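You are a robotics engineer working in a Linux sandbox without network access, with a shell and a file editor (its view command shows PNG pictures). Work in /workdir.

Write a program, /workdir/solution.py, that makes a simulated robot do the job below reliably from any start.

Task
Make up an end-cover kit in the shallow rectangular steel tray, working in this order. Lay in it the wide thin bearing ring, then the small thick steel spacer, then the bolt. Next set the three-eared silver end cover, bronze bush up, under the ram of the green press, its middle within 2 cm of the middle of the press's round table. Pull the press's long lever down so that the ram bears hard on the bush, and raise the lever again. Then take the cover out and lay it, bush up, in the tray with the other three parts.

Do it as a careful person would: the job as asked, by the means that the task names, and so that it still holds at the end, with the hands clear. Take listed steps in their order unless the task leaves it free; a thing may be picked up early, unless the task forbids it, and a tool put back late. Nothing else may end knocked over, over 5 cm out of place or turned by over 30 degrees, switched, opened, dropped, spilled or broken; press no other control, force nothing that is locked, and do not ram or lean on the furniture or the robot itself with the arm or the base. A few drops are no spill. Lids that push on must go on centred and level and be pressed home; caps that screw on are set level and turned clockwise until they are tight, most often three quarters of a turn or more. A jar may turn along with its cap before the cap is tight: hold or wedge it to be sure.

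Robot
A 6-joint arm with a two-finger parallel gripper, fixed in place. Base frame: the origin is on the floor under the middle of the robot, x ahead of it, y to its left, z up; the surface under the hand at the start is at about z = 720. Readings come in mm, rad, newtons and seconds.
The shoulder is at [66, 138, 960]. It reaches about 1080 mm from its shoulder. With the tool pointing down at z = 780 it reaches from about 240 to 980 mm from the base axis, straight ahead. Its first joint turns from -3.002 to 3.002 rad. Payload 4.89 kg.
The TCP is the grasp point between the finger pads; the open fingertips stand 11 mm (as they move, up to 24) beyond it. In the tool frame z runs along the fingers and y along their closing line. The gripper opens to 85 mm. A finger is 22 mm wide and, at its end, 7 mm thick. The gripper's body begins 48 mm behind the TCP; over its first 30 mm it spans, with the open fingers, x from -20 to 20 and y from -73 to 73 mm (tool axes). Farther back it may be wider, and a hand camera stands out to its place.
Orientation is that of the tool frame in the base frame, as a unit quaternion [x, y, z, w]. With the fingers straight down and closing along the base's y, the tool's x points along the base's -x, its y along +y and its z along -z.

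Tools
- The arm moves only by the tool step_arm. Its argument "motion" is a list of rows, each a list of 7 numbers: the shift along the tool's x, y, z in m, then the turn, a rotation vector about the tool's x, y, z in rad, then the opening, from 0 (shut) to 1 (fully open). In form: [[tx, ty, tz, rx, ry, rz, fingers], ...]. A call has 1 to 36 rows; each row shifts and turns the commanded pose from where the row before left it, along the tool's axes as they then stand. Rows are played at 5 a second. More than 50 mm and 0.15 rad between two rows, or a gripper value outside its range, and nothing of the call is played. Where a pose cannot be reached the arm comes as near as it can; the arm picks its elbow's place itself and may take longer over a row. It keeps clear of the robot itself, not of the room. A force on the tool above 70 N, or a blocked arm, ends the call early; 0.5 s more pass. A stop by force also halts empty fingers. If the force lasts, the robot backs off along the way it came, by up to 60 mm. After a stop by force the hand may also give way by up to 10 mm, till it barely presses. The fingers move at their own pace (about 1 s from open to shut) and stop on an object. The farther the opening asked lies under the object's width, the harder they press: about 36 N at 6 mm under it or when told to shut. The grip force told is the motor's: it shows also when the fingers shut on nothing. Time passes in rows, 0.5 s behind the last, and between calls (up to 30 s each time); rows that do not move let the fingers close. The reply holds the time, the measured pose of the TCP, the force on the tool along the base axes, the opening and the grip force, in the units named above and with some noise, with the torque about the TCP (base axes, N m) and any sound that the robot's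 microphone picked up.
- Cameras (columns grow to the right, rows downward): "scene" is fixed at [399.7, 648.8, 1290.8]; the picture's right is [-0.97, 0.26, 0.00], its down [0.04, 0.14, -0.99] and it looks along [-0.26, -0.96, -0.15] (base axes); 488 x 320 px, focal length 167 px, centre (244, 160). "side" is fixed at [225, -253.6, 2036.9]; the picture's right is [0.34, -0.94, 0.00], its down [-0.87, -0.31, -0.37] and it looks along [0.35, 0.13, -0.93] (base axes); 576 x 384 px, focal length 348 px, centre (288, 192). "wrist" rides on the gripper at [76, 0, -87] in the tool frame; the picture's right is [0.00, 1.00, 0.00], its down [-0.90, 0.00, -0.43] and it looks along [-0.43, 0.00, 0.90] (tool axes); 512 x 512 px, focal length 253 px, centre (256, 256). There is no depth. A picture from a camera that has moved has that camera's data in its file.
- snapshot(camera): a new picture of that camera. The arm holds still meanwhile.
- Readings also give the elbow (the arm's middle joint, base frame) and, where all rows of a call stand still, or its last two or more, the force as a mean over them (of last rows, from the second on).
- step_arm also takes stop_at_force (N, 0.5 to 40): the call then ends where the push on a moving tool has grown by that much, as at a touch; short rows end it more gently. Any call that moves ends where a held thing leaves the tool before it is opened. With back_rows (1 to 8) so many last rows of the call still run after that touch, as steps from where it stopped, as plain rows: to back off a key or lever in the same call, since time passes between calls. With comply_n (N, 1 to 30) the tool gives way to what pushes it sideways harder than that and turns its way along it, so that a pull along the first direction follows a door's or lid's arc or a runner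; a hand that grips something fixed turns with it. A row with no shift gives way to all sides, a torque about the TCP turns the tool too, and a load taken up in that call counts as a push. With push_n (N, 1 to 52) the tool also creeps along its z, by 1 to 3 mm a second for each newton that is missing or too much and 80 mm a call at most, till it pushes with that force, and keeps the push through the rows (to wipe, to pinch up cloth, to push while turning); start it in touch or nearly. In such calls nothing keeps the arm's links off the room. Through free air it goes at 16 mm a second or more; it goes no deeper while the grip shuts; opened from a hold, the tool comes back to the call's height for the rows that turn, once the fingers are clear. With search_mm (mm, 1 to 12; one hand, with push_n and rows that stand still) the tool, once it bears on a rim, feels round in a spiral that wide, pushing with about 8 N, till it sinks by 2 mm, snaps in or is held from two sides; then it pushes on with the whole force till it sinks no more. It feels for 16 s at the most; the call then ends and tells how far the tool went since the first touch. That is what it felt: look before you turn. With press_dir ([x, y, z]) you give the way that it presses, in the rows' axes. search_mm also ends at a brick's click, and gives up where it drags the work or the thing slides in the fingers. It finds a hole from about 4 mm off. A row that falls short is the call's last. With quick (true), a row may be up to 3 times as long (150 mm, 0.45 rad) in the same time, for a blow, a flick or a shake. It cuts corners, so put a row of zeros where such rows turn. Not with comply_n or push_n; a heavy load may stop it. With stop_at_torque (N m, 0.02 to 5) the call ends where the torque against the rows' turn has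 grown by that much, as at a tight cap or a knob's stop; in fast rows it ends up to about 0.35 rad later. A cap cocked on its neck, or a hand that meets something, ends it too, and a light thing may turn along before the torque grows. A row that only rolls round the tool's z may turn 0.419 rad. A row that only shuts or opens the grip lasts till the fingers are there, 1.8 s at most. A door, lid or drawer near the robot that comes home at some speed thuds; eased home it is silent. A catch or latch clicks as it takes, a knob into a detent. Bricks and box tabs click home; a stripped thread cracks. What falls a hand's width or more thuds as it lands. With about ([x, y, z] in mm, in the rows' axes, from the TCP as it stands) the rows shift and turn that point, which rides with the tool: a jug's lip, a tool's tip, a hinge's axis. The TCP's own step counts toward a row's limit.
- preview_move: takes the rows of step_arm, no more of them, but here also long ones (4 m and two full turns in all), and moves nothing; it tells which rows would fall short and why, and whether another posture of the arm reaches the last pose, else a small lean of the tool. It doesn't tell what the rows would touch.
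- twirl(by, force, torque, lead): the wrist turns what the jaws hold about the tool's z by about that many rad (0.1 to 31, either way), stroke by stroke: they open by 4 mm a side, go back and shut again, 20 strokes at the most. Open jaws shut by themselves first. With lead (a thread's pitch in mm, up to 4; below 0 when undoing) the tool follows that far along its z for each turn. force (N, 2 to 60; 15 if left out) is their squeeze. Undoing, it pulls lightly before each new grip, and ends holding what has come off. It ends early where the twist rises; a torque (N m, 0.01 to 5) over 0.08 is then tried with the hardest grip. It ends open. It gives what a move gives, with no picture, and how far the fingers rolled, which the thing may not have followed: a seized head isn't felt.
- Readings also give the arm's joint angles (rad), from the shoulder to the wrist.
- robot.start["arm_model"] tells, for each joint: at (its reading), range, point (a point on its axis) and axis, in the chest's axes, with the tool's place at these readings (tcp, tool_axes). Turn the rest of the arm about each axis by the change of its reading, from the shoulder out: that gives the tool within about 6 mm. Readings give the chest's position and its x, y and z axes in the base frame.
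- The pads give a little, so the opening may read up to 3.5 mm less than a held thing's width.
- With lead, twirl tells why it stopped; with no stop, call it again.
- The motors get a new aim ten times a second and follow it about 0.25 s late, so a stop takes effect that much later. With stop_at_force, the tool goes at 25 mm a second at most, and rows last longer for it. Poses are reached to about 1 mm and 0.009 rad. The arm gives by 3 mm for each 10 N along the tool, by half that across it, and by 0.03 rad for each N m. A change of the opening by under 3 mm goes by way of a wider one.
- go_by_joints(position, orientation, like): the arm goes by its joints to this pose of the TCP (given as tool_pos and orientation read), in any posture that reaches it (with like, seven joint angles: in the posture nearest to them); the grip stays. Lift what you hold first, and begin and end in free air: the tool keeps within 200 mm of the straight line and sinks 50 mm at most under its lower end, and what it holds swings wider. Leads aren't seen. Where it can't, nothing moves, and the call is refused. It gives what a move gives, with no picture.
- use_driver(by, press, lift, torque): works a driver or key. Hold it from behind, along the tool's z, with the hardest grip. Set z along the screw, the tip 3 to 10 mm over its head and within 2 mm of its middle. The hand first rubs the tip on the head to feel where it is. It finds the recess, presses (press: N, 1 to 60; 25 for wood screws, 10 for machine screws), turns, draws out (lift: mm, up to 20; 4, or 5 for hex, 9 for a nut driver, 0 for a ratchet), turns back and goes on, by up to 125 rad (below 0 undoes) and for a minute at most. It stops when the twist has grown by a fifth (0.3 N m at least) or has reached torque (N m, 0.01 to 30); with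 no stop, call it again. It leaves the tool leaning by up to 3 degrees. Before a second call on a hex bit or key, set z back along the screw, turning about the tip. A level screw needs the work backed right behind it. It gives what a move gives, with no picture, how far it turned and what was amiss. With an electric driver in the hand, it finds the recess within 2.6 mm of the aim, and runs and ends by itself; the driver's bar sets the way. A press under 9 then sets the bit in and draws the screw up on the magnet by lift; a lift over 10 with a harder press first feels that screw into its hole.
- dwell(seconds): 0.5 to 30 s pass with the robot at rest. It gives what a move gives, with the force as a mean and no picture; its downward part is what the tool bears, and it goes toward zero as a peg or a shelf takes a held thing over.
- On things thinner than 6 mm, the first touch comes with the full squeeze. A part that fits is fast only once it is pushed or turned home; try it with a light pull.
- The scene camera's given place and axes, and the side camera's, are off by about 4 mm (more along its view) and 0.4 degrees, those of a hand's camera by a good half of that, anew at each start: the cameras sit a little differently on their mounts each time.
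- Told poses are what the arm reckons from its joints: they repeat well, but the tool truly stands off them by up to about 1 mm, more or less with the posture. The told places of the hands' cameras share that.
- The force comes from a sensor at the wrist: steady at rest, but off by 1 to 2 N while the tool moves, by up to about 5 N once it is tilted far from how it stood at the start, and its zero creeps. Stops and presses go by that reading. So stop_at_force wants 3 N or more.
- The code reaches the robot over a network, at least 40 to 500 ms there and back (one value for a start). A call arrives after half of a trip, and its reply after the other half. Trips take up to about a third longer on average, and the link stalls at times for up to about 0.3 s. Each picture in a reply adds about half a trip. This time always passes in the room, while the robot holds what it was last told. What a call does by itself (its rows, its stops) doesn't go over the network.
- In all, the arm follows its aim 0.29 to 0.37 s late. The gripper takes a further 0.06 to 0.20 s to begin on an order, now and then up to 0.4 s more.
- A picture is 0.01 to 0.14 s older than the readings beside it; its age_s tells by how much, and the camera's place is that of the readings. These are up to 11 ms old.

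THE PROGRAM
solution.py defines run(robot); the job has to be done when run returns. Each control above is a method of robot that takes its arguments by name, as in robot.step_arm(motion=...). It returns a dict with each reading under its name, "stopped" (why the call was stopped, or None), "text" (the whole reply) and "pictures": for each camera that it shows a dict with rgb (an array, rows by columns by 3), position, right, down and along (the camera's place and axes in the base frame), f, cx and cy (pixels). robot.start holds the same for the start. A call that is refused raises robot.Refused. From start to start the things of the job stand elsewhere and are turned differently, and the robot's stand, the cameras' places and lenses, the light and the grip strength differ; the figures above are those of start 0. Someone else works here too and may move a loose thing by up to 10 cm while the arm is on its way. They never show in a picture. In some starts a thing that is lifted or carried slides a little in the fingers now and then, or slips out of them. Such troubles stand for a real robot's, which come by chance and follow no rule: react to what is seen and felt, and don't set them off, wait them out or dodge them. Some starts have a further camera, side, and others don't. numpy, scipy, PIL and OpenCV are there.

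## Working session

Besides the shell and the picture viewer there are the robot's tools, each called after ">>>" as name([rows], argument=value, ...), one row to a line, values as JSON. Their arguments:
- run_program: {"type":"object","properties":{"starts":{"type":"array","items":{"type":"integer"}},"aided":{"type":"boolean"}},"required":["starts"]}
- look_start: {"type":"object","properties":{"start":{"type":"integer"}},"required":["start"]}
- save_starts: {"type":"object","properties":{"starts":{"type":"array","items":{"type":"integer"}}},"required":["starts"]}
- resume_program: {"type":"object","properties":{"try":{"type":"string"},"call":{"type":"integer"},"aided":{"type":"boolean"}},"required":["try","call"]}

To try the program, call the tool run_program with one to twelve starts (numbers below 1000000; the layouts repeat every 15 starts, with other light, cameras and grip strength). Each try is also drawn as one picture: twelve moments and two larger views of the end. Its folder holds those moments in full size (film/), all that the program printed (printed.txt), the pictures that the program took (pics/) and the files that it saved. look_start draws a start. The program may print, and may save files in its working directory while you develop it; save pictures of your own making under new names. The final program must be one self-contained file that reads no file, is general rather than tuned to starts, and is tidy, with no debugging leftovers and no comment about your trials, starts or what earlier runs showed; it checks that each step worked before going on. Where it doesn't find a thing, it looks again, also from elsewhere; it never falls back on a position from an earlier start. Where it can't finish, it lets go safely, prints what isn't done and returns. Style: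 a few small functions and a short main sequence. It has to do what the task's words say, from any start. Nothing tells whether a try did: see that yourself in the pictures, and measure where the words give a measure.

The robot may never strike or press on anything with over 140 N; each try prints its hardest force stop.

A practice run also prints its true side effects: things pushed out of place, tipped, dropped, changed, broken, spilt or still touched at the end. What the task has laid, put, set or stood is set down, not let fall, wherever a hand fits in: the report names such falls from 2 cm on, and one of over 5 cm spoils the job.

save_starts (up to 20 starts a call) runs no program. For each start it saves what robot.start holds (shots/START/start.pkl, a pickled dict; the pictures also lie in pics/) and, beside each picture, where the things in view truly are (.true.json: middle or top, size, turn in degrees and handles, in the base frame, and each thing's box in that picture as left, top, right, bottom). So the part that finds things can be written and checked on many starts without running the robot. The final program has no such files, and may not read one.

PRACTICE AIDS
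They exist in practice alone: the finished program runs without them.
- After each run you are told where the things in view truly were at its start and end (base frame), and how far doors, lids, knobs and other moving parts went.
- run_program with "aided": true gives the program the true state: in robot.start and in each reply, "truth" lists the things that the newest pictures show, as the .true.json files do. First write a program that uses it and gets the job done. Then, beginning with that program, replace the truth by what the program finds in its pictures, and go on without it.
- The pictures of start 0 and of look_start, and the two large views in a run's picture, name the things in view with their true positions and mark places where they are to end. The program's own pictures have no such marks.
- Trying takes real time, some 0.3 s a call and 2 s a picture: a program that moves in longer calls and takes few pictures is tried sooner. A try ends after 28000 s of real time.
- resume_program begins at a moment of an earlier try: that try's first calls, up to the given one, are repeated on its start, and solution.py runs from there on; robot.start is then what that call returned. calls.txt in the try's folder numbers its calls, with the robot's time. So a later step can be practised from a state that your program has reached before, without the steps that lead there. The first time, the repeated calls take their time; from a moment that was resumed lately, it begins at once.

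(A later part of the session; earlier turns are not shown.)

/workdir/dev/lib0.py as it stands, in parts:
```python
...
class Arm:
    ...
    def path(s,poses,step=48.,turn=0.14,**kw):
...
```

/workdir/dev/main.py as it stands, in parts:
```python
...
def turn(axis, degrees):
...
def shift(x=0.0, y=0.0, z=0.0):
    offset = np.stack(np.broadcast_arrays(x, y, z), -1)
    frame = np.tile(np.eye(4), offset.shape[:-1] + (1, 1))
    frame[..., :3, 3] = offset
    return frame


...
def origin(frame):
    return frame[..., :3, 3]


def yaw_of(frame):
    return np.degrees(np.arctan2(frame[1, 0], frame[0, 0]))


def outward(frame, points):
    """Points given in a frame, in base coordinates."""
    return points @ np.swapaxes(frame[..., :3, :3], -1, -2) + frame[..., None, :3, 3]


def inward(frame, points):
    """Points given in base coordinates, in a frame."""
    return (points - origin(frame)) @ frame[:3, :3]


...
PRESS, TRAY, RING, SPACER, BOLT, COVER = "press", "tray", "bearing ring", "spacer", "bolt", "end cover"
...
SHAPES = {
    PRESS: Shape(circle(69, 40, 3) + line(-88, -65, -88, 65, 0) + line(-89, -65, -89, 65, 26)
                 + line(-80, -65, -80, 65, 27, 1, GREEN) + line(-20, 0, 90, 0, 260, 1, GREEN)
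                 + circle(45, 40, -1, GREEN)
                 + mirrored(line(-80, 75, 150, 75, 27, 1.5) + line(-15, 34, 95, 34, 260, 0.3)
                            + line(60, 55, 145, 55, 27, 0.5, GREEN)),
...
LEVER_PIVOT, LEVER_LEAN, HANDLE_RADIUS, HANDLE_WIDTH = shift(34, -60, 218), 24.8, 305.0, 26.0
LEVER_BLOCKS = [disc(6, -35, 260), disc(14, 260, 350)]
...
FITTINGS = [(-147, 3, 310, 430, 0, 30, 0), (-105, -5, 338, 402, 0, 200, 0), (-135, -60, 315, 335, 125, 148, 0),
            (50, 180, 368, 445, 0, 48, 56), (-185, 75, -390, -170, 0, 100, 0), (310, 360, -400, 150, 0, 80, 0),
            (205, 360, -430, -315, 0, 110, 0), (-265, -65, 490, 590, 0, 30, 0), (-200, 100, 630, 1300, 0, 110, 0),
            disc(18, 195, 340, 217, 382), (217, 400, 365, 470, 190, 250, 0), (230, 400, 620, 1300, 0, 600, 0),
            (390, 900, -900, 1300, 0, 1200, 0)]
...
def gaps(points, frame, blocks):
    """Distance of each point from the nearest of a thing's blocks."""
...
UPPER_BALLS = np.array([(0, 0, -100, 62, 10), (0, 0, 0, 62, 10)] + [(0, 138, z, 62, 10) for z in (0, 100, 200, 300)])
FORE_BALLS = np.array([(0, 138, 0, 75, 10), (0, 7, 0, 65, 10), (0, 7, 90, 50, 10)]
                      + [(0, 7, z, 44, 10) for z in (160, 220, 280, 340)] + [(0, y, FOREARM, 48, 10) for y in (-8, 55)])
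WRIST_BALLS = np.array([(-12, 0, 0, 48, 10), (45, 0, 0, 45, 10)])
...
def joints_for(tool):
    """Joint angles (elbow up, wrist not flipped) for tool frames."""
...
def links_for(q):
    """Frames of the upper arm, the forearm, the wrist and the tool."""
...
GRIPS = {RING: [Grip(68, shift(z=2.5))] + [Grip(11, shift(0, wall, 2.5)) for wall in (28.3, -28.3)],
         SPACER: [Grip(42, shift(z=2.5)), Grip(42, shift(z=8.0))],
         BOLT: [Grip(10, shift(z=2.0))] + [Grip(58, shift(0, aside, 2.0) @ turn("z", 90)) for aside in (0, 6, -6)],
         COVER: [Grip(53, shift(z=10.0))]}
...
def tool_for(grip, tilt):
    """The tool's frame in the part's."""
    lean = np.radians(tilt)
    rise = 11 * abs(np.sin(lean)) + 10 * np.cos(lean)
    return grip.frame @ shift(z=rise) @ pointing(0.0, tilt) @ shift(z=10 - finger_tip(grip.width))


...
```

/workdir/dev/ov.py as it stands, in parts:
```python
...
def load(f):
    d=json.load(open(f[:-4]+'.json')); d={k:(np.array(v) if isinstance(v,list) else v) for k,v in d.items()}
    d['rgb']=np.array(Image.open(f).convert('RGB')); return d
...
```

```bash
cd /workdir; for s in 3310 67 71 78 84; do echo == $s; grep -E '^RES|^SAB|^!' runs/018_start$s/log.txt | cut -c1-200; done; echo; grep -E '^RES|^PLAN|^!|^SAB' runs/018_start84/log.txt | cut -c1-220 | tail -32; ls runs/018_start84/pics | tail -5
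```

```text
== 3310
SAB bearing ring 20 41
!  set_down the bearing ring slipped out of the fingers
RES bearing ring first true tilt 0 z 728.0 bench | seen tilt 0 err [ 1.2 -0.4  0. ] pics 2
SAB spacer 10 12
!  set_down the spacer slipped out of the fingers
RES spacer first true tilt 0 z 733.0 tray | seen tilt 0 err [ 0.2 -0.2 -1. ] pics 2
SAB end cover 6 12
!  set_down the end cover slipped out of the fingers
RES end cover first true tilt 0 z 730.0 bench | seen tilt 0 err [ 0.3  0.4 -5. ] pics 2
SAB end cover 6 10
!  set_down the end cover slipped out of the fingers
RES end cover first true tilt 0 z 730.0 bench | seen tilt 0 err [ 0.3 -0.6 -5. ] pics 2
SAB end cover 11 11
!  set_down the end cover slipped out of the fingers
RES end cover first true tilt 0 z 730.0 bench | seen tilt 0 err [ 0.7 -0.2 -5. ] pics 2
SAB end cover 9 10
!  set_down the end cover slipped out of the fingers
RES end cover first true tilt 0 z 730.0 bench | seen tilt 0 err [-0.1 -0.6 -5. ] pics 2
== 67
SAB end cover 12 15
!  set_down the end cover slipped out of the fingers
RES end cover first true tilt 0 z 730.0 bench | seen tilt 0 err [-0.4  0.4 -5. ] pics 2
!  pick_up the end cover slipped out of the fingers
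RES end cover again true tilt 0 z 770.0 bench | seen tilt 0 err [-0.9 -0.2 -5. ] pics 2
SAB end cover 10 20
!  set_down the end cover slipped out of the fingers
RES end cover first true tilt 0 z 730.0 bench | seen tilt 0 err [-1.4  0.3 -5. ] pics 2
== 71
SAB bolt 7 11
!  set_down the bolt slipped out of the fingers
RES bolt first true tilt 60 z 727.0 bench | seen tilt 0 err [ 0.  -2.1  1.5] pics 2
SAB bolt 3 7
!  set_down the bolt slipped out of the fingers
RES bolt first true tilt 120 z 726.0 bench | seen tilt 0 err [-2.4  0.6  2.5] pics 2
SAB end cover 9 9
!  set_down the end cover slipped out of the fingers
RES end cover first true tilt 9 z 740.0 tray | seen tilt 0 err [ -1.   -1.2 -12. ] pics 2
== 78
SAB spacer 23 27
!  set_down the spacer slipped out of the fingers
RES spacer first true tilt 0 z 733.0 tray | seen tilt 0 err [-0.9 -0.9 -1. ] pics 2
SAB spacer 6 8
!  set_down the spacer slipped out of the fingers
RES spacer first true tilt 0 z 733.0 tray | seen tilt 0 err [-0.9 -0.6 -1. ] pics 2
SAB end cover 15 16
!  set_down the end cover slipped out of the fingers
RES end cover first true tilt 0 z 730.0 bench | seen tilt 0 err [-0.2  0.1 -5. ] pics 2
== 84
SAB bearing ring 29 29
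!  set_down the bearing ring slipped out of the fingers
RES bearing ring first true tilt 0 z 732.0 tray | seen tilt 0 err [ 1.7 -1.1 -1. ] pics 2
SAB spacer 25 27
!  set_down the spacer slipped out of the fingers
RES spacer first true tilt 0 z 733.0 tray | seen tilt 0 err [ 0.4 -0.5 -1. ] pics 2
SAB bolt 15 28
!  set_down the bolt slipped out of the fingers
RES bolt first true tilt 0 z 729.0 bench | seen tilt 0 err [ 0.5 -1.4 -0.5] pics 2
SAB bolt 14 23
!  set_down the bolt slipped out of the fingers
RES bolt first true tilt 119 z 726.0 bench | seen tilt 0 err [-1.  -0.9  2.5] pics 2
!  pick_up the fingers met something on the way to the bolt
RES bolt again true tilt 119 z 726.0 bench | seen tilt 0 err [ 0.5 -6.4  2.5] pics 2
!  pick_up the fingers met something on the way to the bolt
RES bolt again true tilt 119 z 726.0 bench | seen tilt 0 err [ 3.5 -0.4  2.5] pics 2
!  pick_up the fingers met something on the way to the bolt
RES bolt again true tilt 119 z 726.0 bench | seen tilt 0 err [-1.5 -1.4  2.5] pics 2
!  pick_up the fingers met something on the way to the bolt
RES bolt again true tilt 119 z 726.0 bench | seen tilt 0 err [ 0.5 -0.4  2.5] pics 2
!  pick_up the fingers met something on the way to the bolt
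RES bolt again true tilt 119 z 726.0 bench | seen tilt 0 err [-1.5 -0.9  2.5] pics 2
!  pick_up the fingers met something on the way to the bolt
RES bolt again true tilt 119 z 726.0 bench | seen tilt 0 err [ 1.  -0.4  2.5] pics 2

PLAN bearing ring w 68 tilt 20 from [971.7 -70.1 723. ] -45 to [1005.3  -68.5  723. ] -40
PLAN spacer w 42 tilt 30 from [ 646.8 -155.2  720. ] -30 to [ 975.8 -127.1  723. ] -85
SAB spacer 25 27
!  set_down the spacer slipped out of the fingers
RES spacer first true tilt 0 z 733.0 tray | seen tilt 0 err [ 0.4 -0.5 -1. ] pics 2
PLAN spacer w 42 tilt 20 from [ 953.4 -115.5  723. ] 75 to [ 960.3 -117.7  723. ] 80
PLAN bolt w 10 tilt 20 from [ 336.8 -205.8  720. ] 78 to [ 899.3 -118.5  723. ] -10
SAB bolt 15 28
!  set_down the bolt slipped out of the fingers
RES bolt first true tilt 0 z 729.0 bench | seen tilt 0 err [ 0.5 -1.4 -0.5] pics 2
PLAN bolt w 10 tilt 20 from [ 623.5 -128.4  720. ] -140 to [ 899.3 -117.8  723. ] -10
SAB bolt 14 23
!  set_down the bolt slipped out of the fingers
RES bolt first true tilt 119 z 726.0 bench | seen tilt 0 err [-1.  -0.9  2.5] pics 2
PLAN bolt w 58 tilt 20 from [ 829.  -109.9  720. ] -97 to [946.9 -53.3 723. ] -99
!  pick_up the fingers met something on the way to the bolt
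RES bolt again true tilt 119 z 726.0 bench | seen tilt 0 err [ 0.5 -6.4  2.5] pics 2
PLAN bolt w 58 tilt 0 from [ 830.5 -115.4  720. ] -90 to [949.3 -39.8 723. ] -145
!  pick_up the fingers met something on the way to the bolt
RES bolt again true tilt 119 z 726.0 bench | seen tilt 0 err [ 3.5 -0.4  2.5] pics 2
PLAN bolt w 10 tilt 0 from [ 833.5 -109.4  720. ] -95 to [945.5 -27.5 723. ] -10
!  pick_up the fingers met something on the way to the bolt
RES bolt again true tilt 119 z 726.0 bench | seen tilt 0 err [-1.5 -1.4  2.5] pics 2
PLAN bolt w 58 tilt 0 from [ 828.5 -110.4  720. ] -95 to [956.4 -35.5 723. ] -160
!  pick_up the fingers met something on the way to the bolt
RES bolt again true tilt 119 z 726.0 bench | seen tilt 0 err [ 0.5 -0.4  2.5] pics 2
PLAN bolt w 58 tilt 0 from [ 830.5 -109.4  720. ] -99 to [942.3 -45.5 723. ] -145
!  pick_up the fingers met something on the way to the bolt
RES bolt again true tilt 119 z 726.0 bench | seen tilt 0 err [-1.5 -0.9  2.5] pics 2
PLAN bolt w 58 tilt 0 from [ 828.5 -109.9  720. ] -96 to [949.3 -39.8 723. ] -145
!  pick_up the fingers met something on the way to the bolt
RES bolt again true tilt 119 z 726.0 bench | seen tilt 0 err [ 1.  -0.4  2.5] pics 2
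237_wrist.png
239_wrist.json
239_wrist.png
242_wrist.json
242_wrist.png
```

View /workdir/runs/018_start84/film.png

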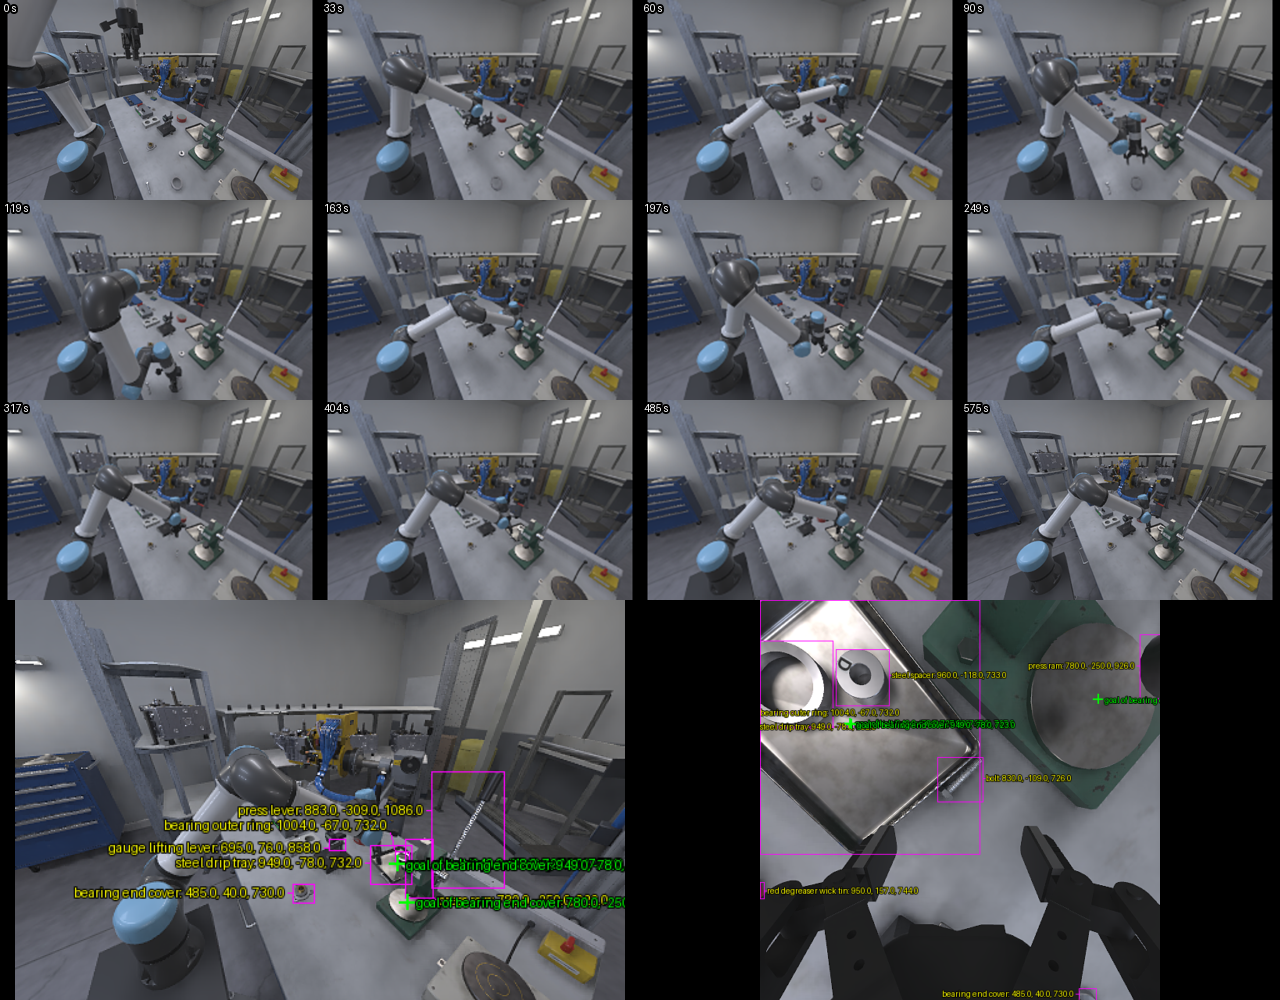

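```bash
cd /workdir; cat dev/wrap.py | head -80; grep -n 'PLAN bolt' runs/018_start84/log.txt; sed -n "$(grep -n 'PLAN bolt' runs/018_start84/log.txt | sed -n 3p | cut -d: -f1),+75p" runs/018_start84/log.txt | cut -c1-220
```

```text
# ---- development wrapper
import pickle, time
np.set_printoptions(suppress=True, precision=1, linewidth=200)
NAMES={PRESS:'arbor press table',TRAY:'steel drip tray',RING:'bearing outer ring',SPACER:'steel spacer',BOLT:'bolt',COVER:'bearing end cover'}
LOG=[]; CALLS=[]; KNOWN={}; PICS=[]
def say(*a): LOG.append(' '.join(str(x) for x in a))
def note_truth(r):
    for t in r.get('truth',[]) or []:
        for k,n in NAMES.items():
            if t['name']==n and (('top' in t)==(k==PRESS)): KNOWN[k]=t
def true_frame(name):
    t=KNOWN.get(name)
    if t is None: return None
    if name==PRESS: return shift(t['top'][0],t['top'][1],720)@turn('z',t['yaw']+90)
    return shift(t['centre'][0],t['centre'][1],t['foot_top_z'][0])@turn('z',t['yaw']+(90 if name==TRAY and TRAY_TURN else 0))
TRAY_TURN=False
_view_of=Cell.view_of
def view_of(self,reply):
    note_truth(reply); v=_view_of(self,reply); v.index=len(PICS)
    p=reply['pictures']['wrist']
    PICS.append(dict(pic={k:(np.asarray(x) if not np.isscalar(x) else x) for k,x in p.items() if k!='rgb'},tool=self.measured(),width=self.width,hand=self.hand(),err=self.camera_error.copy(),truth=dict(KNOWN),t=self.reading['t']))
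    return v
Cell.view_of=view_of
_spot=spot
def spot(cell,name,views,near,radius,shun=()):
    T=true_frame(name); t0=time.time()
    if MODE=='truth':
        if T is None: frame,fit=shift(*near),0
        else: frame,fit=T,float(np.abs(origin(T)-near)[:2].max()<radius and not shun)
        if T is not None and name in PARTS and origin(frame)[2]<730: frame=frame.copy(); frame[2,3]=720+3*in_tray(cell,frame)
        if name==TRAY and name in cell.at and frame[:2,0]@cell.at[name][:2,0]<0: frame=frame@turn('z',180)
    else:
        frame,fit=_spot(cell,name,views,near,radius,shun)
    CALLS.append(dict(name=name,views=[v.index for v in views],near=np.array(near),radius=radius,truth=T,frame=frame,fit=fit,at={k:v.copy() for k,v in cell.at.items()},flush=cell.shapes[COVER] is not SHAPES[COVER],shun=list(shun),fallen=dict(cell.fallen),known=dict(KNOWN.get(name,{})),held=cell.hold and cell.hold.name))
    e='' if T is None else f"err {origin(frame)-origin(T)} {(yaw_of(frame)-yaw_of(T)+90)%180-90 if SHAPES[name].period else 0:.1f} tilt {KNOWN[name].get('tilt')}"
    say(f"SPOT {name} v={[v.index for v in views]} r={radius} fit={fit:.2f} at {origin(frame)} {yaw_of(frame):.0f} {e} ({time.time()-t0:.1f}s)")
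    return frame,fit
_play=Cell.play
def play(self,frames,step=45.0,**guard):
    ok=_play(self,frames,step,**guard); r=self.reading; note_truth(r)
    extra=[l for l in r['text'].split('\n') if l.split(':')[0] not in('','t','tool_pos','orientation','force','torque','gripper_width','grasp_force','joint angles','elbow','chest position','chest axes',"joints allow a turn about the tool's z of",'mean force','hardest press of base, trunk or arm so far','stops so far')]
    say(f"  t={r['t']} p={r['tool_pos']} e={r['tool_pos']-origin(frames[-1])} F={r['force']} w={r['gripper_width']} g={r['grasp_force']}",*extra)
    return ok
Cell.play=play
def traced(f):
    def g(cell,*a,**k):
        say('>',f.__name__,*[x for x in a if isinstance(x,(str,int,float,np.integer))])
        try: out=f(cell,*a,**k)
        except Trouble as e: say('! ',f.__name__,e); raise
        if f.__name__=='plan_transfer': say('PLAN',a[0],'w',out[0].width,'tilt',round(np.degrees(np.arccos(-out[0].tool[2,2]))),'from',origin(out[2]),round(yaw_of(out[2])),'to',origin(out[3]),round(yaw_of(out[3])))
        if f.__name__=='calibrate': say('CAL',cell.camera_error)
        return out
    return g
for _n in TRACE: globals()[_n]=traced(globals()[_n])
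_run=run
def run(robot):
    try: _run(robot)
    finally:
        if type(robot).__name__!='Fake':
            open('log.txt','w').write('\n'.join(LOG)); pickle.dump((PICS,CALLS),open('rec.pkl','wb'))
158:PLAN bolt w 10 tilt 20 from [ 336.8 -205.8  720. ] 78 to [ 899.3 -118.5  723. ] -10
183:PLAN bolt w 10 tilt 20 from [ 623.5 -128.4  720. ] -140 to [ 899.3 -117.8  723. ] -10
206:PLAN bolt w 58 tilt 20 from [ 829.  -109.9  720. ] -97 to [946.9 -53.3 723. ] -99
225:PLAN bolt w 58 tilt 0 from [ 830.5 -115.4  720. ] -90 to [949.3 -39.8 723. ] -145
243:PLAN bolt w 10 tilt 0 from [ 833.5 -109.4  720. ] -95 to [945.5 -27.5 723. ] -10
261:PLAN bolt w 58 tilt 0 from [ 828.5 -110.4  720. ] -95 to [956.4 -35.5 723. ] -160
279:PLAN bolt w 58 tilt 0 from [ 830.5 -109.4  720. ] -99 to [942.3 -45.5 723. ] -145
298:PLAN bolt w 58 tilt 0 from [ 828.5 -109.9  720. ] -96 to [949.3 -39.8 723. ] -145
PLAN bolt w 58 tilt 20 from [ 829.  -109.9  720. ] -97 to [946.9 -53.3 723. ] -99
> pick_up 80
  t=380.7 p=[835.4, -113.1, 845.9] e=[ 0.1 -0.9 -0.5] F=[0.1, 0.0, -0.2] w=80.1 g=0.1
  t=383.1 p=[825.4, -110.0, 789.5] e=[-0.4 -0.5  0.4] F=[1.0, 0.5, 0.3] w=80.1 g=0.0
  t=385.4 p=[825.2, -109.9, 757.6] e=[-0.6 -0.4 -0.5] F=[0.9, -0.6, 0.2] w=80.1 g=0.1
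  t=387.5 p=[825.4, -110.3, 753.4] e=[-0.4 -0.8  9.3] F=[0.1, -0.2, 0.8] w=80.5 g=1.0 stopped in row 7: the force on the tool changed by as much as was asked; the commanded pose now lies on the row's line, as far along a
  t=389.3 p=[825.4, -109.1, 788.7] e=[-0.4  0.4 -0.4] F=[0.6, 0.3, -0.5] w=80.1 g=0.0
!  pick_up the fingers met something on the way to the bolt
> free_hand
> locate tray 1
  t=393.8 p=[919.1, -32.7, 971.2] e=[ 0.4  1.7 -0.4] F=[0.3, -0.1, -0.9] w=80.1 g=0.0
SPOT tray v=[43] r=130 fit=0.68 at [951.9 -77.4 720. ] 80 err [2.9 0.6 0. ] -0.8 tilt 0 (0.3s)
> locate bolt 1
  t=396.8 p=[843.1, -66.3, 836.0] e=[-0.1 -0.8 -0.4] F=[0.3, 0.0, -0.8] w=80.1 g=0.0
SPOT bolt v=[44] r=130 fit=0.33 at [ 830.5 -115.4  720. ] 90 err [ 0.5 -6.4  9. ] 1.8 tilt 119 (3.4s)
  t=404.2 p=[799.1, -80.5, 837.0] e=[0.  0.4 0.6] F=[0.8, 0.7, -1.2] w=80.1 g=0.1
SPOT bolt v=[44, 45] r=130 fit=0.29 at [ 830.5 -115.4  720. ] 90 err [ 0.5 -6.4  9. ] 1.8 tilt 119 (3.6s)
RES bolt again true tilt 119 z 726.0 bench | seen tilt 0 err [ 0.5 -6.4  2.5] pics 2
> plan_transfer bolt
PLAN bolt w 58 tilt 0 from [ 830.5 -115.4  720. ] -90 to [949.3 -39.8 723. ] -145
> pick_up 80
  t=412.4 p=[799.0, -80.4, 836.9] e=[-0.1  0.5  0.5] F=[0.3, 0.3, -1.0] w=80.1 g=0.0
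  t=418.0 p=[830.0, -114.6, 785.9] e=[-0.5  0.8 -0.6] F=[0.0, -0.3, -0.4] w=80.1 g=0.0
  t=421.0 p=[824.4, -114.2, 779.4] e=[-6.1  1.2 23.9] F=[0.4, -0.3, -0.4] w=80.1 g=0.0 the forearm leant on something, up to 80 N stopped in row 7: the arm was blocked (forearm on something outside); the commanded pose i
  t=422.1 p=[829.7, -115.2, 786.2] e=[-0.8  0.2 -0.3] F=[-0.5, -0.2, -1.0] w=80.1 g=0.0
!  pick_up the fingers met something on the way to the bolt
> free_hand
> locate tray 1
  t=425.8 p=[935.6, -23.9, 971.2] e=[-0.3  0.3 -0.4] F=[-0.4, -0.4, -0.5] w=80.1 g=0.0
SPOT tray v=[46] r=130 fit=0.69 at [951.9 -78.1 720. ] 80 err [ 2.9 -0.1  0. ] -0.8 tilt 0 (0.3s)
> locate bolt 1
  t=428.8 p=[869.9, -90.9, 835.5] e=[-0.1 -0.4 -0.9] F=[-0.1, -0.3, 0.1] w=80.1 g=0.0
SPOT bolt v=[47] r=130 fit=0.39 at [ 830.5 -108.9  720. ] -99 err [0.5 0.1 9. ] -7.3 tilt 119 (3.6s)
  t=437.1 p=[813.0, -65.5, 835.7] e=[ 0.2  0.2 -0.7] F=[0.6, 0.5, -0.2] w=80.1 g=0.1
SPOT bolt v=[47, 48] r=130 fit=0.33 at [ 833.5 -109.4  720. ] -95 err [ 3.5 -0.4  9. ] -2.5 tilt 119 (3.8s)
RES bolt again true tilt 119 z 726.0 bench | seen tilt 0 err [ 3.5 -0.4  2.5] pics 2
> plan_transfer bolt
PLAN bolt w 10 tilt 0 from [ 833.5 -109.4  720. ] -95 to [945.5 -27.5 723. ] -10
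> pick_up 32
  t=446.2 p=[813.0, -65.6, 835.7] e=[ 0.2  0.1 -0.7] F=[0.9, 0.4, -0.6] w=32.5 g=0.0
  t=457.1 p=[834.1, -109.8, 791.5] e=[ 0.6 -0.4 -0.3] F=[-0.1, -0.3, 0.2] w=32.5 g=0.1
  t=460.1 p=[827.9, -106.7, 785.6] e=[-5.6  2.7 24.8] F=[0.5, -0.4, -0.5] w=32.5 g=0.1 the forearm leant on something, up to 81 N stopped in row 7: the arm was blocked (forearm on something outside); the commanded pose i
  t=461.2 p=[833.0, -108.8, 792.0] e=[-0.5  0.6  0.2] F=[0.3, -0.8, -0.4] w=32.5 g=0.0
!  pick_up the fingers met something on the way to the bolt
> free_hand
> locate tray 1
  t=463.8 p=[905.8, -108.9, 971.9] e=[ 0.3 -0.4  0.3] F=[0.2, 0.0, 0.1] w=32.5 g=0.2
SPOT tray v=[49] r=130 fit=0.58 at [951.9 -78.1 720. ] 80 err [ 2.9 -0.1  0. ] -1.0 tilt 0 (0.3s)
> locate bolt 1
  t=466.9 p=[810.6, -128.4, 842.7] e=[-0.   0.2  0.1] F=[0.7, 0.0, 0.0] w=32.5 g=0.0
SPOT bolt v=[50] r=130 fit=0.35 at [ 832.5 -109.4  720. ] -95 err [ 2.5 -0.4  9. ] -2.5 tilt 119 (3.6s)
  t=475.2 p=[837.9, -113.7, 846.7] e=[0.3 0.1 0.3] F=[0.4, -0.7, -0.8] w=32.5 g=0.0
SPOT bolt v=[50, 51] r=130 fit=0.33 at [ 828.5 -110.4  720. ] -95 err [-1.5 -1.4  9. ] -2.5 tilt 119 (4.2s)
RES bolt again true tilt 119 z 726.0 bench | seen tilt 0 err [-1.5 -1.4  2.5] pics 2
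> plan_transfer bolt
PLAN bolt w 58 tilt 0 from [ 828.5 -110.4  720. ] -95 to [956.4 -35.5 723. ] -160
> pick_up 80
  t=484.6 p=[838.0, -113.8, 846.7] e=[ 0.4 -0.   0.3] F=[0.2, -1.1, -0.3] w=80.1 g=0.1
  t=486.8 p=[828.6, -110.3, 786.7] e=[0.1 0.1 0.2] F=[0.5, -0.9, -0.2] w=79.4 g=0.2
  t=489.9 p=[822.2, -108.7, 776.9] e=[-6.3  1.7 21.4] F=[0.1, -1.0, -0.8] w=80.1 g=0.0 the forearm leant on something, up to 66 N stopped in row 7: the arm was blocked (forearm on something outside); the commanded pose i
  t=491.1 p=[828.1, -109.9, 786.3] e=[-0.4  0.5 -0.2] F=[-0.6, -0.8, -0.3] w=80.1 g=0.0
!  pick_up the fingers met something on the way to the bolt
> free_hand
> locate tray 1
  t=494.8 p=[935.6, -24.5, 971.7] e=[-0.3  0.5  0.1] F=[-0.1, 0.2, -0.5] w=80.1 g=0.1
SPOT tray v=[52] r=130 fit=0.67 at [951.9 -78.1 720. ] 80 err [ 2.9 -0.1  0. ] -0.8 tilt 0 (0.3s)
> locate bolt 1
  t=497.8 p=[867.6, -85.0, 836.5] e=[-0.4  0.5  0.1] F=[0.2, -1.1, 0.0] w=80.1 g=0.0
SPOT bolt v=[53] r=130 fit=0.37 at [ 830.5 -108.9  720. ] -99 err [0.5 0.1 9. ] -7.3 tilt 119 (3.4s)
  t=505.9 p=[813.0, -65.3, 835.9] e=[ 0.2  0.4 -0.5] F=[1.0, -0.5, -0.1] w=80.1 g=0.1
SPOT bolt v=[53, 54] r=130 fit=0.32 at [ 830.5 -109.4  720. ] -99 err [ 0.5 -0.4  9. ] -7.3 tilt 119 (4.1s)
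RES bolt again true tilt 119 z 726.0 bench | seen tilt 0 err [ 0.5 -0.4  2.5] pics 2
> plan_transfer bolt
PLAN bolt w 58 tilt 0 from [ 830.5 -109.4  720. ] -99 to [942.3 -45.5 723. ] -145
> pick_up 80
  t=514.5 p=[813.0, -65.4, 835.9] e=[ 0.2  0.3 -0.5] F=[0.5, -0.1, -0.5] w=80.1 g=0.0
```

```bash
cd /workdir; ls runs/018_start84 runs/018_start84/film; grep -n -i 'leant' -r runs/0*/log.txt | cut -c1-200 | head -20; sed -n 180,200p runs/018_start84/calls.txt | cut -c1-250; cat runs/018_start84/printed.txt | tail -3
```

```text
runs/018_start84:
calls.txt
film
film.png
log.txt
pics
printed.txt
rec.pkl
solution.py

runs/018_start84/film:
00_0s.png
01_33s.png
02_60s.png
03_90s.png
04_119s.png
05_163s.png
06_197s.png
07_249s.png
08_317s.png
09_404s.png
10_485s.png
11_575s.png
runs/006_start1/log.txt:119:  t=179.7 p=[933.9, -154.1, 848.1] e=[ -0.8 -11.9   2.8] F=[1.0, -0.3, 0.5] w=22.4 g=0.0 the wrist leant on something, up to 46 N hardest press of base, trunk or arm so far
runs/006_start1/log.txt:122:  t=183.3 p=[593.1, -240.3, 872.0] e=[ 1.9  7.3 -1.5] F=[-0.2, 0.4, -1.1] w=22.4 g=0.0 the wrist leant on something, up to 47 N hardest press of base, trunk or arm so far: 
runs/006_start1/log.txt:198:  t=327.2 p=[935.3, -272.9, 918.3] e=[ -9.3 -22.6  73.7] F=[3.6, -1.3, -0.3] w=54.0 g=23.8 the wrist leant on something, up to 64 N hardest press of base, trunk or arm so f
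runs/006_start1/log.txt:201:  t=328.6 p=[935.3, -273.0, 918.2] e=[ 0.  -0.1 -0.1] F=[3.4, -1.5, 2.1] w=69.6 g=0.1 the wrist leant on something, up to 6 N heard: thud hardest press of base, trunk or ar
runs/014_start1/log.txt:195:  t=372.2 p=[839.8, -277.5, 774.1] e=[1.1 2.5 8.7] F=[0.6, -0.7, 0.7] w=10.0 g=23.8 the forearm leant on something, up to 67 N
runs/014_start1/log.txt:196:  t=374.3 p=[840.6, -276.9, 769.1] e=[ 1.9  3.1 23.7] F=[0.4, -0.6, 0.6] w=10.0 g=24.6 the forearm leant on something, up to 73 N stopped in row 7: the arm was blocked (for
runs/014_start1/log.txt:197:  t=375.5 p=[835.8, -274.7, 766.0] e=[ -2.9   5.3 -40.4] F=[0.2, -0.2, 0.4] w=10.0 g=23.5 the forearm leant on something, up to 77 N stopped in row 4: the arm was blocked (
runs/014_start1/log.txt:198:  t=376.9 p=[836.2, -274.1, 773.7] e=[ -2.5   5.9 -32.7] F=[0.3, -0.4, 0.4] w=10.0 g=23.8 the forearm leant on something, up to 55 N stopped in row 4: the arm was blocked; 
runs/014_start1/log.txt:199:  t=378.7 p=[839.6, -281.7, 804.6] e=[ 0.9 -1.7 -1.8] F=[0.1, -0.4, -0.4] w=10.0 g=23.4 the forearm leant on something, up to 44 N
runs/015_start48/log.txt:74:  t=130.0 p=[632.2, -722.9, 844.7] e=[-0.2 -0.1  0.2] F=[-0.5, 0.9, 1.0] w=79.9 g=0.2 the forearm leant on something, up to 25 N
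runs/018_start84/log.txt:229:  t=421.0 p=[824.4, -114.2, 779.4] e=[-6.1  1.2 23.9] F=[0.4, -0.3, -0.4] w=80.1 g=0.0 the forearm leant on something, up to 80 N stopped in row 7: the arm was blocked (fo
runs/018_start84/log.txt:247:  t=460.1 p=[827.9, -106.7, 785.6] e=[-5.6  2.7 24.8] F=[0.5, -0.4, -0.5] w=32.5 g=0.1 the forearm leant on something, up to 81 N stopped in row 7: the arm was blocked (fo
runs/018_start84/log.txt:265:  t=489.9 p=[822.2, -108.7, 776.9] e=[-6.3  1.7 21.4] F=[0.1, -1.0, -0.8] w=80.1 g=0.0 the forearm leant on something, up to 66 N stopped in row 7: the arm was blocked (fo
runs/018_start84/log.txt:283:  t=522.8 p=[825.0, -108.0, 760.9] e=[0.5 0.5 5.4] F=[-0.2, -1.1, 0.0] w=79.4 g=0.0 the forearm leant on something, up to 32 N
runs/018_start84/log.txt:284:  t=526.3 p=[815.5, -104.3, 753.9] e=[-9.   4.2 12.4] F=[0.6, -0.5, 0.0] w=80.1 g=0.0 the forearm leant on something, up to 71 N stopped in row 10: the arm was blocked (fo
runs/018_start84/log.txt:302:  t=558.2 p=[822.3, -108.2, 776.6] e=[-6.2  1.7 21.1] F=[0.5, -0.3, 0.1] w=79.4 g=0.1 the forearm leant on something, up to 76 N stopped in row 7: the arm was blocked (for
180 505.9 s step_arm
181 506.1 s snapshot
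182 514.5 s step_arm
183 520.5 s step_arm
184 522.8 s step_arm
185 526.3 s step_arm
186 528.1 s step_arm
187 532.0 s step_arm
188 532.1 s snapshot
189 536.0 s step_arm
190 536.2 s snapshot
191 544.4 s step_arm
192 544.5 s snapshot
193 553.1 s step_arm
194 555.0 s step_arm
195 558.2 s step_arm
196 559.5 s step_arm
197 563.1 s step_arm
198 563.3 s snapshot
199 566.2 s step_arm
200 566.4 s snapshot
Trying again: the fingers met something on the way to the bolt.
Trying again: the fingers met something on the way to the bolt.
Stopped, as the bolt could not be brought to its place. Not done: lay the bolt in the tray; press the cover's bush and raise the lever; lay the cover in the tray; see that all four parts are in the tray.
```

```bash
cd /workdir; export OMP_NUM_THREADS=1; cat > /tmp/a.py <<'E'
import sys; sys.path.insert(0,'dev')
from main import *
np.set_printoptions(suppress=True,precision=1,linewidth=200)
press=shift(780,-250,720)@turn('z',0)
import pickle
P,C=pickle.load(open('runs/018_start84/rec.pkl','rb'))
c=C[-1]; print({k:(origin(v),yaw_of(v)) for k,v in c['at'].items()})
press=c['at'][PRESS]
for yaw in (-90,90):
    fr=shift(830.5,-115.4,720)@turn('z',yaw)
    tool=shift(z=24)@fr@tool_for(GRIPS[BOLT][1],0)
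    q=joints_for(tool); print(yaw,origin(tool),q)
    L=links_for(q)
    for nm,f,b in zip(('upper','fore','wrist'),L,(UPPER_BALLS,FORE_BALLS,WRIST_BALLS)):
        pts=outward(f,b[:,:3]); 
        for p,bb in zip(pts,b):
            pp=inward(press,p)
            print(nm,bb,'base',p,'press',pp,'gap fit',gaps(p,press,FITTINGS)-bb[3],'press',gaps(p,press,SHAPES[PRESS].blocks)-bb[3],'lever',gaps(p,press@LEVER_PIVOT@turn('y',LEVER_LEAN),LEVER_BLOCKS)-bb[3])
E
timeout 60 python /tmp/a.py
```

```text
{'press': (array([ 781. , -250.6,  720. ]), np.float64(-0.25473235275602857)), 'end cover': (array([485.6,  38.5, 720. ]), np.float64(0.0)), 'tray': (array([951.9, -78.1, 720. ]), np.float64(80.45332001987805)), 'bearing ring': (array([1004.8,  -67.8,  723. ]), np.float64(0.2204632479980945)), 'spacer': (array([ 961.7, -118.1,  723. ]), np.float64(0.21443454830168607)), 'bolt': (array([ 828.5, -109.9,  720. ]), np.float64(-96.43941423982129))}
-90 [ 830.5 -115.4  765.5] [-0.3  0.9  1.2  2.1  1.6 -0.3]
upper [   0    0 -100   62   10] base [-15.3  25.1 899.1] press [-797.5  272.1  179.1] gap fit 532.4202880859375 press 687.2111206054688 lever 814.3120727539062
upper [ 0  0  0 62 10] base [ 60.   0. 960.] press [-722.2  247.3  240. ] gap fit 496.5430908203125 press 625.8081665039062 lever 736.779052734375
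upper [  0 138   0  62  10] base [103.6 130.9 960. ] press [-679.1  378.5  240. ] gap fit 415.536376953125 press 632.7368774414062 lever 758.6927490234375
upper [  0 138 100  62  10] base [ 178.9  105.9 1020.9] press [-603.7  353.7  300.9] gap fit 392.6162109375 press 581.7562255859375 lever 688.7752075195312
upper [  0 138 200  62  10] base [ 254.2   80.8 1081.7] press [-528.3  329.   361.7] gap fit 385.65362548828125 press 528.1683959960938 lever 626.3241577148438
upper [  0 138 300  62  10] base [ 329.5   55.7 1142.6] press [-452.9  304.2  422.6] gap fit 352.4259338378906 press 467.707275390625 lever 573.3312377929688
fore [  0. 138.   0.  75.  10.] base [ 423.6   24.4 1218.7] press [-358.7  273.3  498.7] gap fit 322.16986083984375 press 390.1937255859375 lever 498.6396484375
fore [ 0.  7.  0. 65. 10.] base [ 382.2  -99.9 1218.7] press [-399.6  148.9  498.7] gap fit 395.1417236328125 press 378.84869384765625 lever 481.30181884765625
fore [ 0.  7. 90. 50. 10.] base [ 454.1 -123.9 1170.2] press [-327.5  125.2  450.2] gap fit 346.7012634277344 press 305.5736083984375 lever 408.1111755371094
fore [  0.   7. 160.  44.  10.] base [ 510.1 -142.5 1132.5] press [-271.5  106.8  412.5] gap fit 311.37738037109375 press 243.65524291992188 lever 345.7492980957031
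fore [  0.   7. 220.  44.  10.] base [ 558.  -158.5 1100.1] press [-223.4   91.1  380.1] gap fit 283.8018798828125 press 186.43321228027344 lever 287.4167175292969
fore [  0.   7. 280.  44.  10.] base [ 606.  -174.5 1067.8] press [-175.4   75.3  347.8] gap fit 265.54010009765625 press 131.08114624023438 lever 229.48770141601562
fore [  0.   7. 340.  44.  10.] base [ 653.9 -190.4 1035.5] press [-127.4   59.5  315.5] gap fit 258.2847900390625 press 72.88108825683594 lever 172.2781219482422
fore [  0.  -8. 392.  48.  10.] base [ 690.8 -218.5 1007.5] press [-90.4  31.6 287.5] gap fit 227.32159423828125 press 20.21562957763672 lever 115.08549499511719
fore [  0.  55. 392.  48.  10.] base [ 710.7 -158.8 1007.5] press [-70.8  91.5 287.5] gap fit 213.56781005859375 press 29.508750915527344 lever 141.94239807128906
wrist [-12   0   0  48  10] base [ 724.2  -80.  1007.5] press [-57.6 170.3 287.5] gap fit 141.1464385986328 press 95.10493469238281 lever 202.20095825195312
wrist [45  0  0 45 10] base [ 778.3  -98.  1007.5] press [ -3.4 152.5 287.5] gap fit 160.0747528076172 press 77.64037322998047 lever 170.69277954101562
90 [ 830.5 -115.4  765.5] [-0.3  0.9  1.2  2.1  1.6  2.8]
upper [   0    0 -100   62   10] base [-15.3  25.1 899.1] press [-797.5  272.1  179.1] gap fit 532.4202880859375 press 687.2111206054688 lever 814.3120727539062
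upper [ 0  0  0 62 10] base [ 60.   0. 960.] press [-722.2  247.3  240. ] gap fit 496.5430908203125 press 625.8081665039062 lever 736.779052734375
upper [  0 138   0  62  10] base [103.6 130.9 960. ] press [-679.1  378.5  240. ] gap fit 415.536376953125 press 632.7368774414062 lever 758.6927490234375
upper [  0 138 100  62  10] base [ 178.9  105.9 1020.9] press [-603.7  353.7  300.9] gap fit 392.6162109375 press 581.7562255859375 lever 688.7752075195312
upper [  0 138 200  62  10] base [ 254.2   80.8 1081.7] press [-528.3  329.   361.7] gap fit 385.65362548828125 press 528.1683959960938 lever 626.3241577148438
upper [  0 138 300  62  10] base [ 329.5   55.7 1142.6] press [-452.9  304.2  422.6] gap fit 352.4259338378906 press 467.707275390625 lever 573.3312377929688
fore [  0. 138.   0.  75.  10.] base [ 423.6   24.4 1218.7] press [-358.7  273.3  498.7] gap fit 322.16986083984375 press 390.1937255859375 lever 498.6396484375
fore [ 0.  7.  0. 65. 10.] base [ 382.2  -99.9 1218.7] press [-399.6  148.9  498.7] gap fit 395.1417236328125 press 378.84869384765625 lever 481.30181884765625
fore [ 0.  7. 90. 50. 10.] base [ 454.1 -123.9 1170.2] press [-327.5  125.2  450.2] gap fit 346.7012634277344 press 305.5736083984375 lever 408.1111755371094
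fore [  0.   7. 160.  44.  10.] base [ 510.1 -142.5 1132.5] press [-271.5  106.8  412.5] gap fit 311.37738037109375 press 243.65524291992188 lever 345.7492980957031
fore [  0.   7. 220.  44.  10.] base [ 558.  -158.5 1100.1] press [-223.4   91.1  380.1] gap fit 283.8018798828125 press 186.43321228027344 lever 287.4167175292969
fore [  0.   7. 280.  44.  10.] base [ 606.  -174.5 1067.8] press [-175.4   75.3  347.8] gap fit 265.54010009765625 press 131.08114624023438 lever 229.48770141601562
fore [  0.   7. 340.  44.  10.] base [ 653.9 -190.4 1035.5] press [-127.4   59.5  315.5] gap fit 258.2847900390625 press 72.88108825683594 lever 172.2781219482422
fore [  0.  -8. 392.  48.  10.] base [ 690.8 -218.5 1007.5] press [-90.4  31.6 287.5] gap fit 227.32159423828125 press 20.21562957763672 lever 115.08549499511719
fore [  0.  55. 392.  48.  10.] base [ 710.7 -158.8 1007.5] press [-70.8  91.5 287.5] gap fit 213.56781005859375 press 29.508750915527344 lever 141.94239807128906
wrist [-12   0   0  48  10] base [ 724.2  -80.  1007.5] press [-57.6 170.3 287.5] gap fit 141.1464385986328 press 95.10493469238281 lever 202.20095825195312
wrist [45  0  0 45 10] base [ 778.3  -98.  1007.5] press [ -3.4 152.5 287.5] gap fit 160.0747528076172 press 77.64037322998047 lever 170.69277954101562
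```

```bash
cd /workdir; sed -n 66,78p runs/015_start48/log.txt | cut -c1-260; echo; sed -n 185,200p runs/014_start1/log.txt | cut -c1-330; echo; sed -n 279,286p runs/018_start84/log.txt | cut -c1-400; grep -n -i 'hardest press' -r runs/0*/log.txt | cut -c1-50,150-330 | head
```

```text
  t=116.2 p=[673.7, -742.6, 760.1] e=[-0.   0.3  0.5] F=[-0.2, -0.3, -0.3] w=66.1 g=34.6
  t=119.3 p=[673.6, -742.5, 747.7] e=[-0.1  0.4  8.1] F=[0.8, -0.4, 2.4] w=66.1 g=35.1 stopped in row 12: the force on the tool changed by as much as was asked; the commanded pose now lies on the row's line, as far along as the tool got
  t=120.6 p=[673.6, -742.5, 747.7] e=[0. 0. 0.] F=[0.6, -0.3, 1.0] w=79.9 g=0.0
  t=122.9 p=[673.7, -742.8, 800.3] e=[-0.   0.1 -0.3] F=[0.2, -0.4, 1.8] w=79.9 g=0.0
> locate tray
  t=126.1 p=[606.4, -700.8, 971.3] e=[ 0.5  0.2 -0.3] F=[-0.2, 1.0, 0.6] w=79.9 g=0.0
SPOT tray v=[21] r=130 fit=0.69 at [ 658.5 -687.6  720. ] 46 err [-0.5 -0.6  0. ] 0.7 tilt 0 (0.3s)
> locate bearing ring
  t=130.0 p=[632.2, -722.9, 844.7] e=[-0.2 -0.1  0.2] F=[-0.5, 0.9, 1.0] w=79.9 g=0.2 the forearm leant on something, up to 25 N
SPOT bearing ring v=[22] r=130 fit=0.71 at [ 673.  -746.7  723. ] 0 err [-1.  -0.7 -1. ] 0.0 tilt 0 (0.2s)
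> locate tray
  t=132.2 p=[621.2, -647.6, 971.6] e=[ 0.7 -0.5  0. ] F=[0.2, 0.5, 0.9] w=79.9 g=0.0
SPOT tray v=[23] r=130 fit=0.73 at [ 660.  -688.3  720. ] 45 err [ 1.  -1.3  0. ] -0.4 tilt 0 (0.4s)

  t=354.5 p=[831.8, -245.3, 849.3] e=[-0.1  0.3 -0.1] F=[-0.3, -0.1, -0.4] w=32.0 g=0.0
  t=356.5 p=[823.5, -247.1, 806.9] e=[-0.   0.8  0.5] F=[0.3, -0.6, 1.3] w=32.0 g=0.0
  t=358.2 p=[823.4, -247.5, 787.1] e=[-0.1  0.4  0.7] F=[-0.2, -0.3, 1.2] w=32.0 g=0.2
SPOT bolt v=[47] r=30 fit=0.39 at [ 835.5 -248.9  723. ] -16 err [14.5 -0.9  3. ] 2.8 tilt 64 (1.1s)
  t=361.3 p=[823.4, -247.4, 765.6] e=[-0.1  0.5  0.2] F=[-0.5, -0.5, 0.6] w=32.0 g=0.0
  t=364.2 p=[823.7, -247.3, 751.5] e=[0.2 0.6 0.1] F=[-0.4, -0.4, 0.4] w=32.0 g=0.0
  t=365.6 p=[823.7, -247.3, 751.5] e=[0.2 0.6 0.1] F=[0.3, -0.3, 1.0] w=10.0 g=24.0
  t=368.0 p=[823.6, -247.5, 806.7] e=[0.1 0.4 0.3] F=[0.2, -0.5, 0.5] w=10.0 g=24.3
> set_down
  t=369.6 p=[838.5, -279.9, 806.2] e=[-0.2  0.1 -0.2] F=[0.4, 0.0, 0.3] w=10.0 g=23.9
  t=372.2 p=[839.8, -277.5, 774.1] e=[1.1 2.5 8.7] F=[0.6, -0.7, 0.7] w=10.0 g=23.8 the forearm leant on something, up to 67 N
  t=374.3 p=[840.6, -276.9, 769.1] e=[ 1.9  3.1 23.7] F=[0.4, -0.6, 0.6] w=10.0 g=24.6 the forearm leant on something, up to 73 N stopped in row 7: the arm was blocked (forearm on something outside); the commanded pose is now the measured one
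  t=375.5 p=[835.8, -274.7, 766.0] e=[ -2.9   5.3 -40.4] F=[0.2, -0.2, 0.4] w=10.0 g=23.5 the forearm leant on something, up to 77 N stopped in row 4: the arm was blocked (forearm on something outside); the commanded pose is now the measured one
  t=376.9 p=[836.2, -274.1, 773.7] e=[ -2.5   5.9 -32.7] F=[0.3, -0.4, 0.4] w=10.0 g=23.8 the forearm leant on something, up to 55 N stopped in row 4: the arm was blocked; the commanded pose is now the measured one
  t=378.7 p=[839.6, -281.7, 804.6] e=[ 0.9 -1.7 -1.8] F=[0.1, -0.4, -0.4] w=10.0 g=23.4 the forearm leant on something, up to 44 N
!  set_down the bolt met something on the way down

PLAN bolt w 58 tilt 0 from [ 830.5 -109.4  720. ] -99 to [942.3 -45.5 723. ] -145
> pick_up 80
  t=514.5 p=[813.0, -65.4, 835.9] e=[ 0.2  0.3 -0.5] F=[0.5, -0.1, -0.5] w=80.1 g=0.0
  t=520.5 p=[824.8, -108.2, 786.2] e=[ 0.3  0.3 -0.3] F=[0.1, 0.3, 0.3] w=79.4 g=0.0
  t=522.8 p=[825.0, -108.0, 760.9] e=[0.5 0.5 5.4] F=[-0.2, -1.1, 0.0] w=79.4 g=0.0 the forearm leant on something, up to 32 N
  t=526.3 p=[815.5, -104.3, 753.9] e=[-9.   4.2 12.4] F=[0.6, -0.5, 0.0] w=80.1 g=0.0 the forearm leant on something, up to 71 N stopped in row 10: the arm was blocked (forearm on something outside); the commanded pose is now the measured one
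  t=528.1 p=[824.1, -108.7, 786.5] e=[-0.4 -0.2  0. ] F=[-0.2, -0.9, -0.5] w=80.1 g=0.0
!  pick_up the fingers met something on the way to the bolt
runs/006_start1/log.txt:119:  t=179.7 p=[933.9, -1 to 46 N hardest press of base, trunk or arm so far: 46 N
runs/006_start1/log.txt:122:  t=183.3 p=[593.1, -2o 47 N hardest press of base, trunk or arm so far: 46 N
runs/006_start1/log.txt:127:  t=185.4 p=[593.3, -2m so far: 46 N
runs/006_start1/log.txt:128:  t=190.6 p=[537.3, -2 so far: 46 N
runs/006_start1/log.txt:129:  t=192.0 p=[537.4, -2 so far: 46 N
runs/006_start1/log.txt:131:  t=194.6 p=[537.4, -2 so far: 46 N
runs/006_start1/log.txt:132:  t=196.5 p=[537.4, -2 so far: 46 N
runs/006_start1/log.txt:133:  t=198.6 p=[537.4, -2m so far: 46 N
runs/006_start1/log.txt:134:  t=200.6 p=[537.1, -2m so far: 46 N
runs/006_start1/log.txt:135:  t=202.0 p=[536.5, -2m so far: 46 N
```

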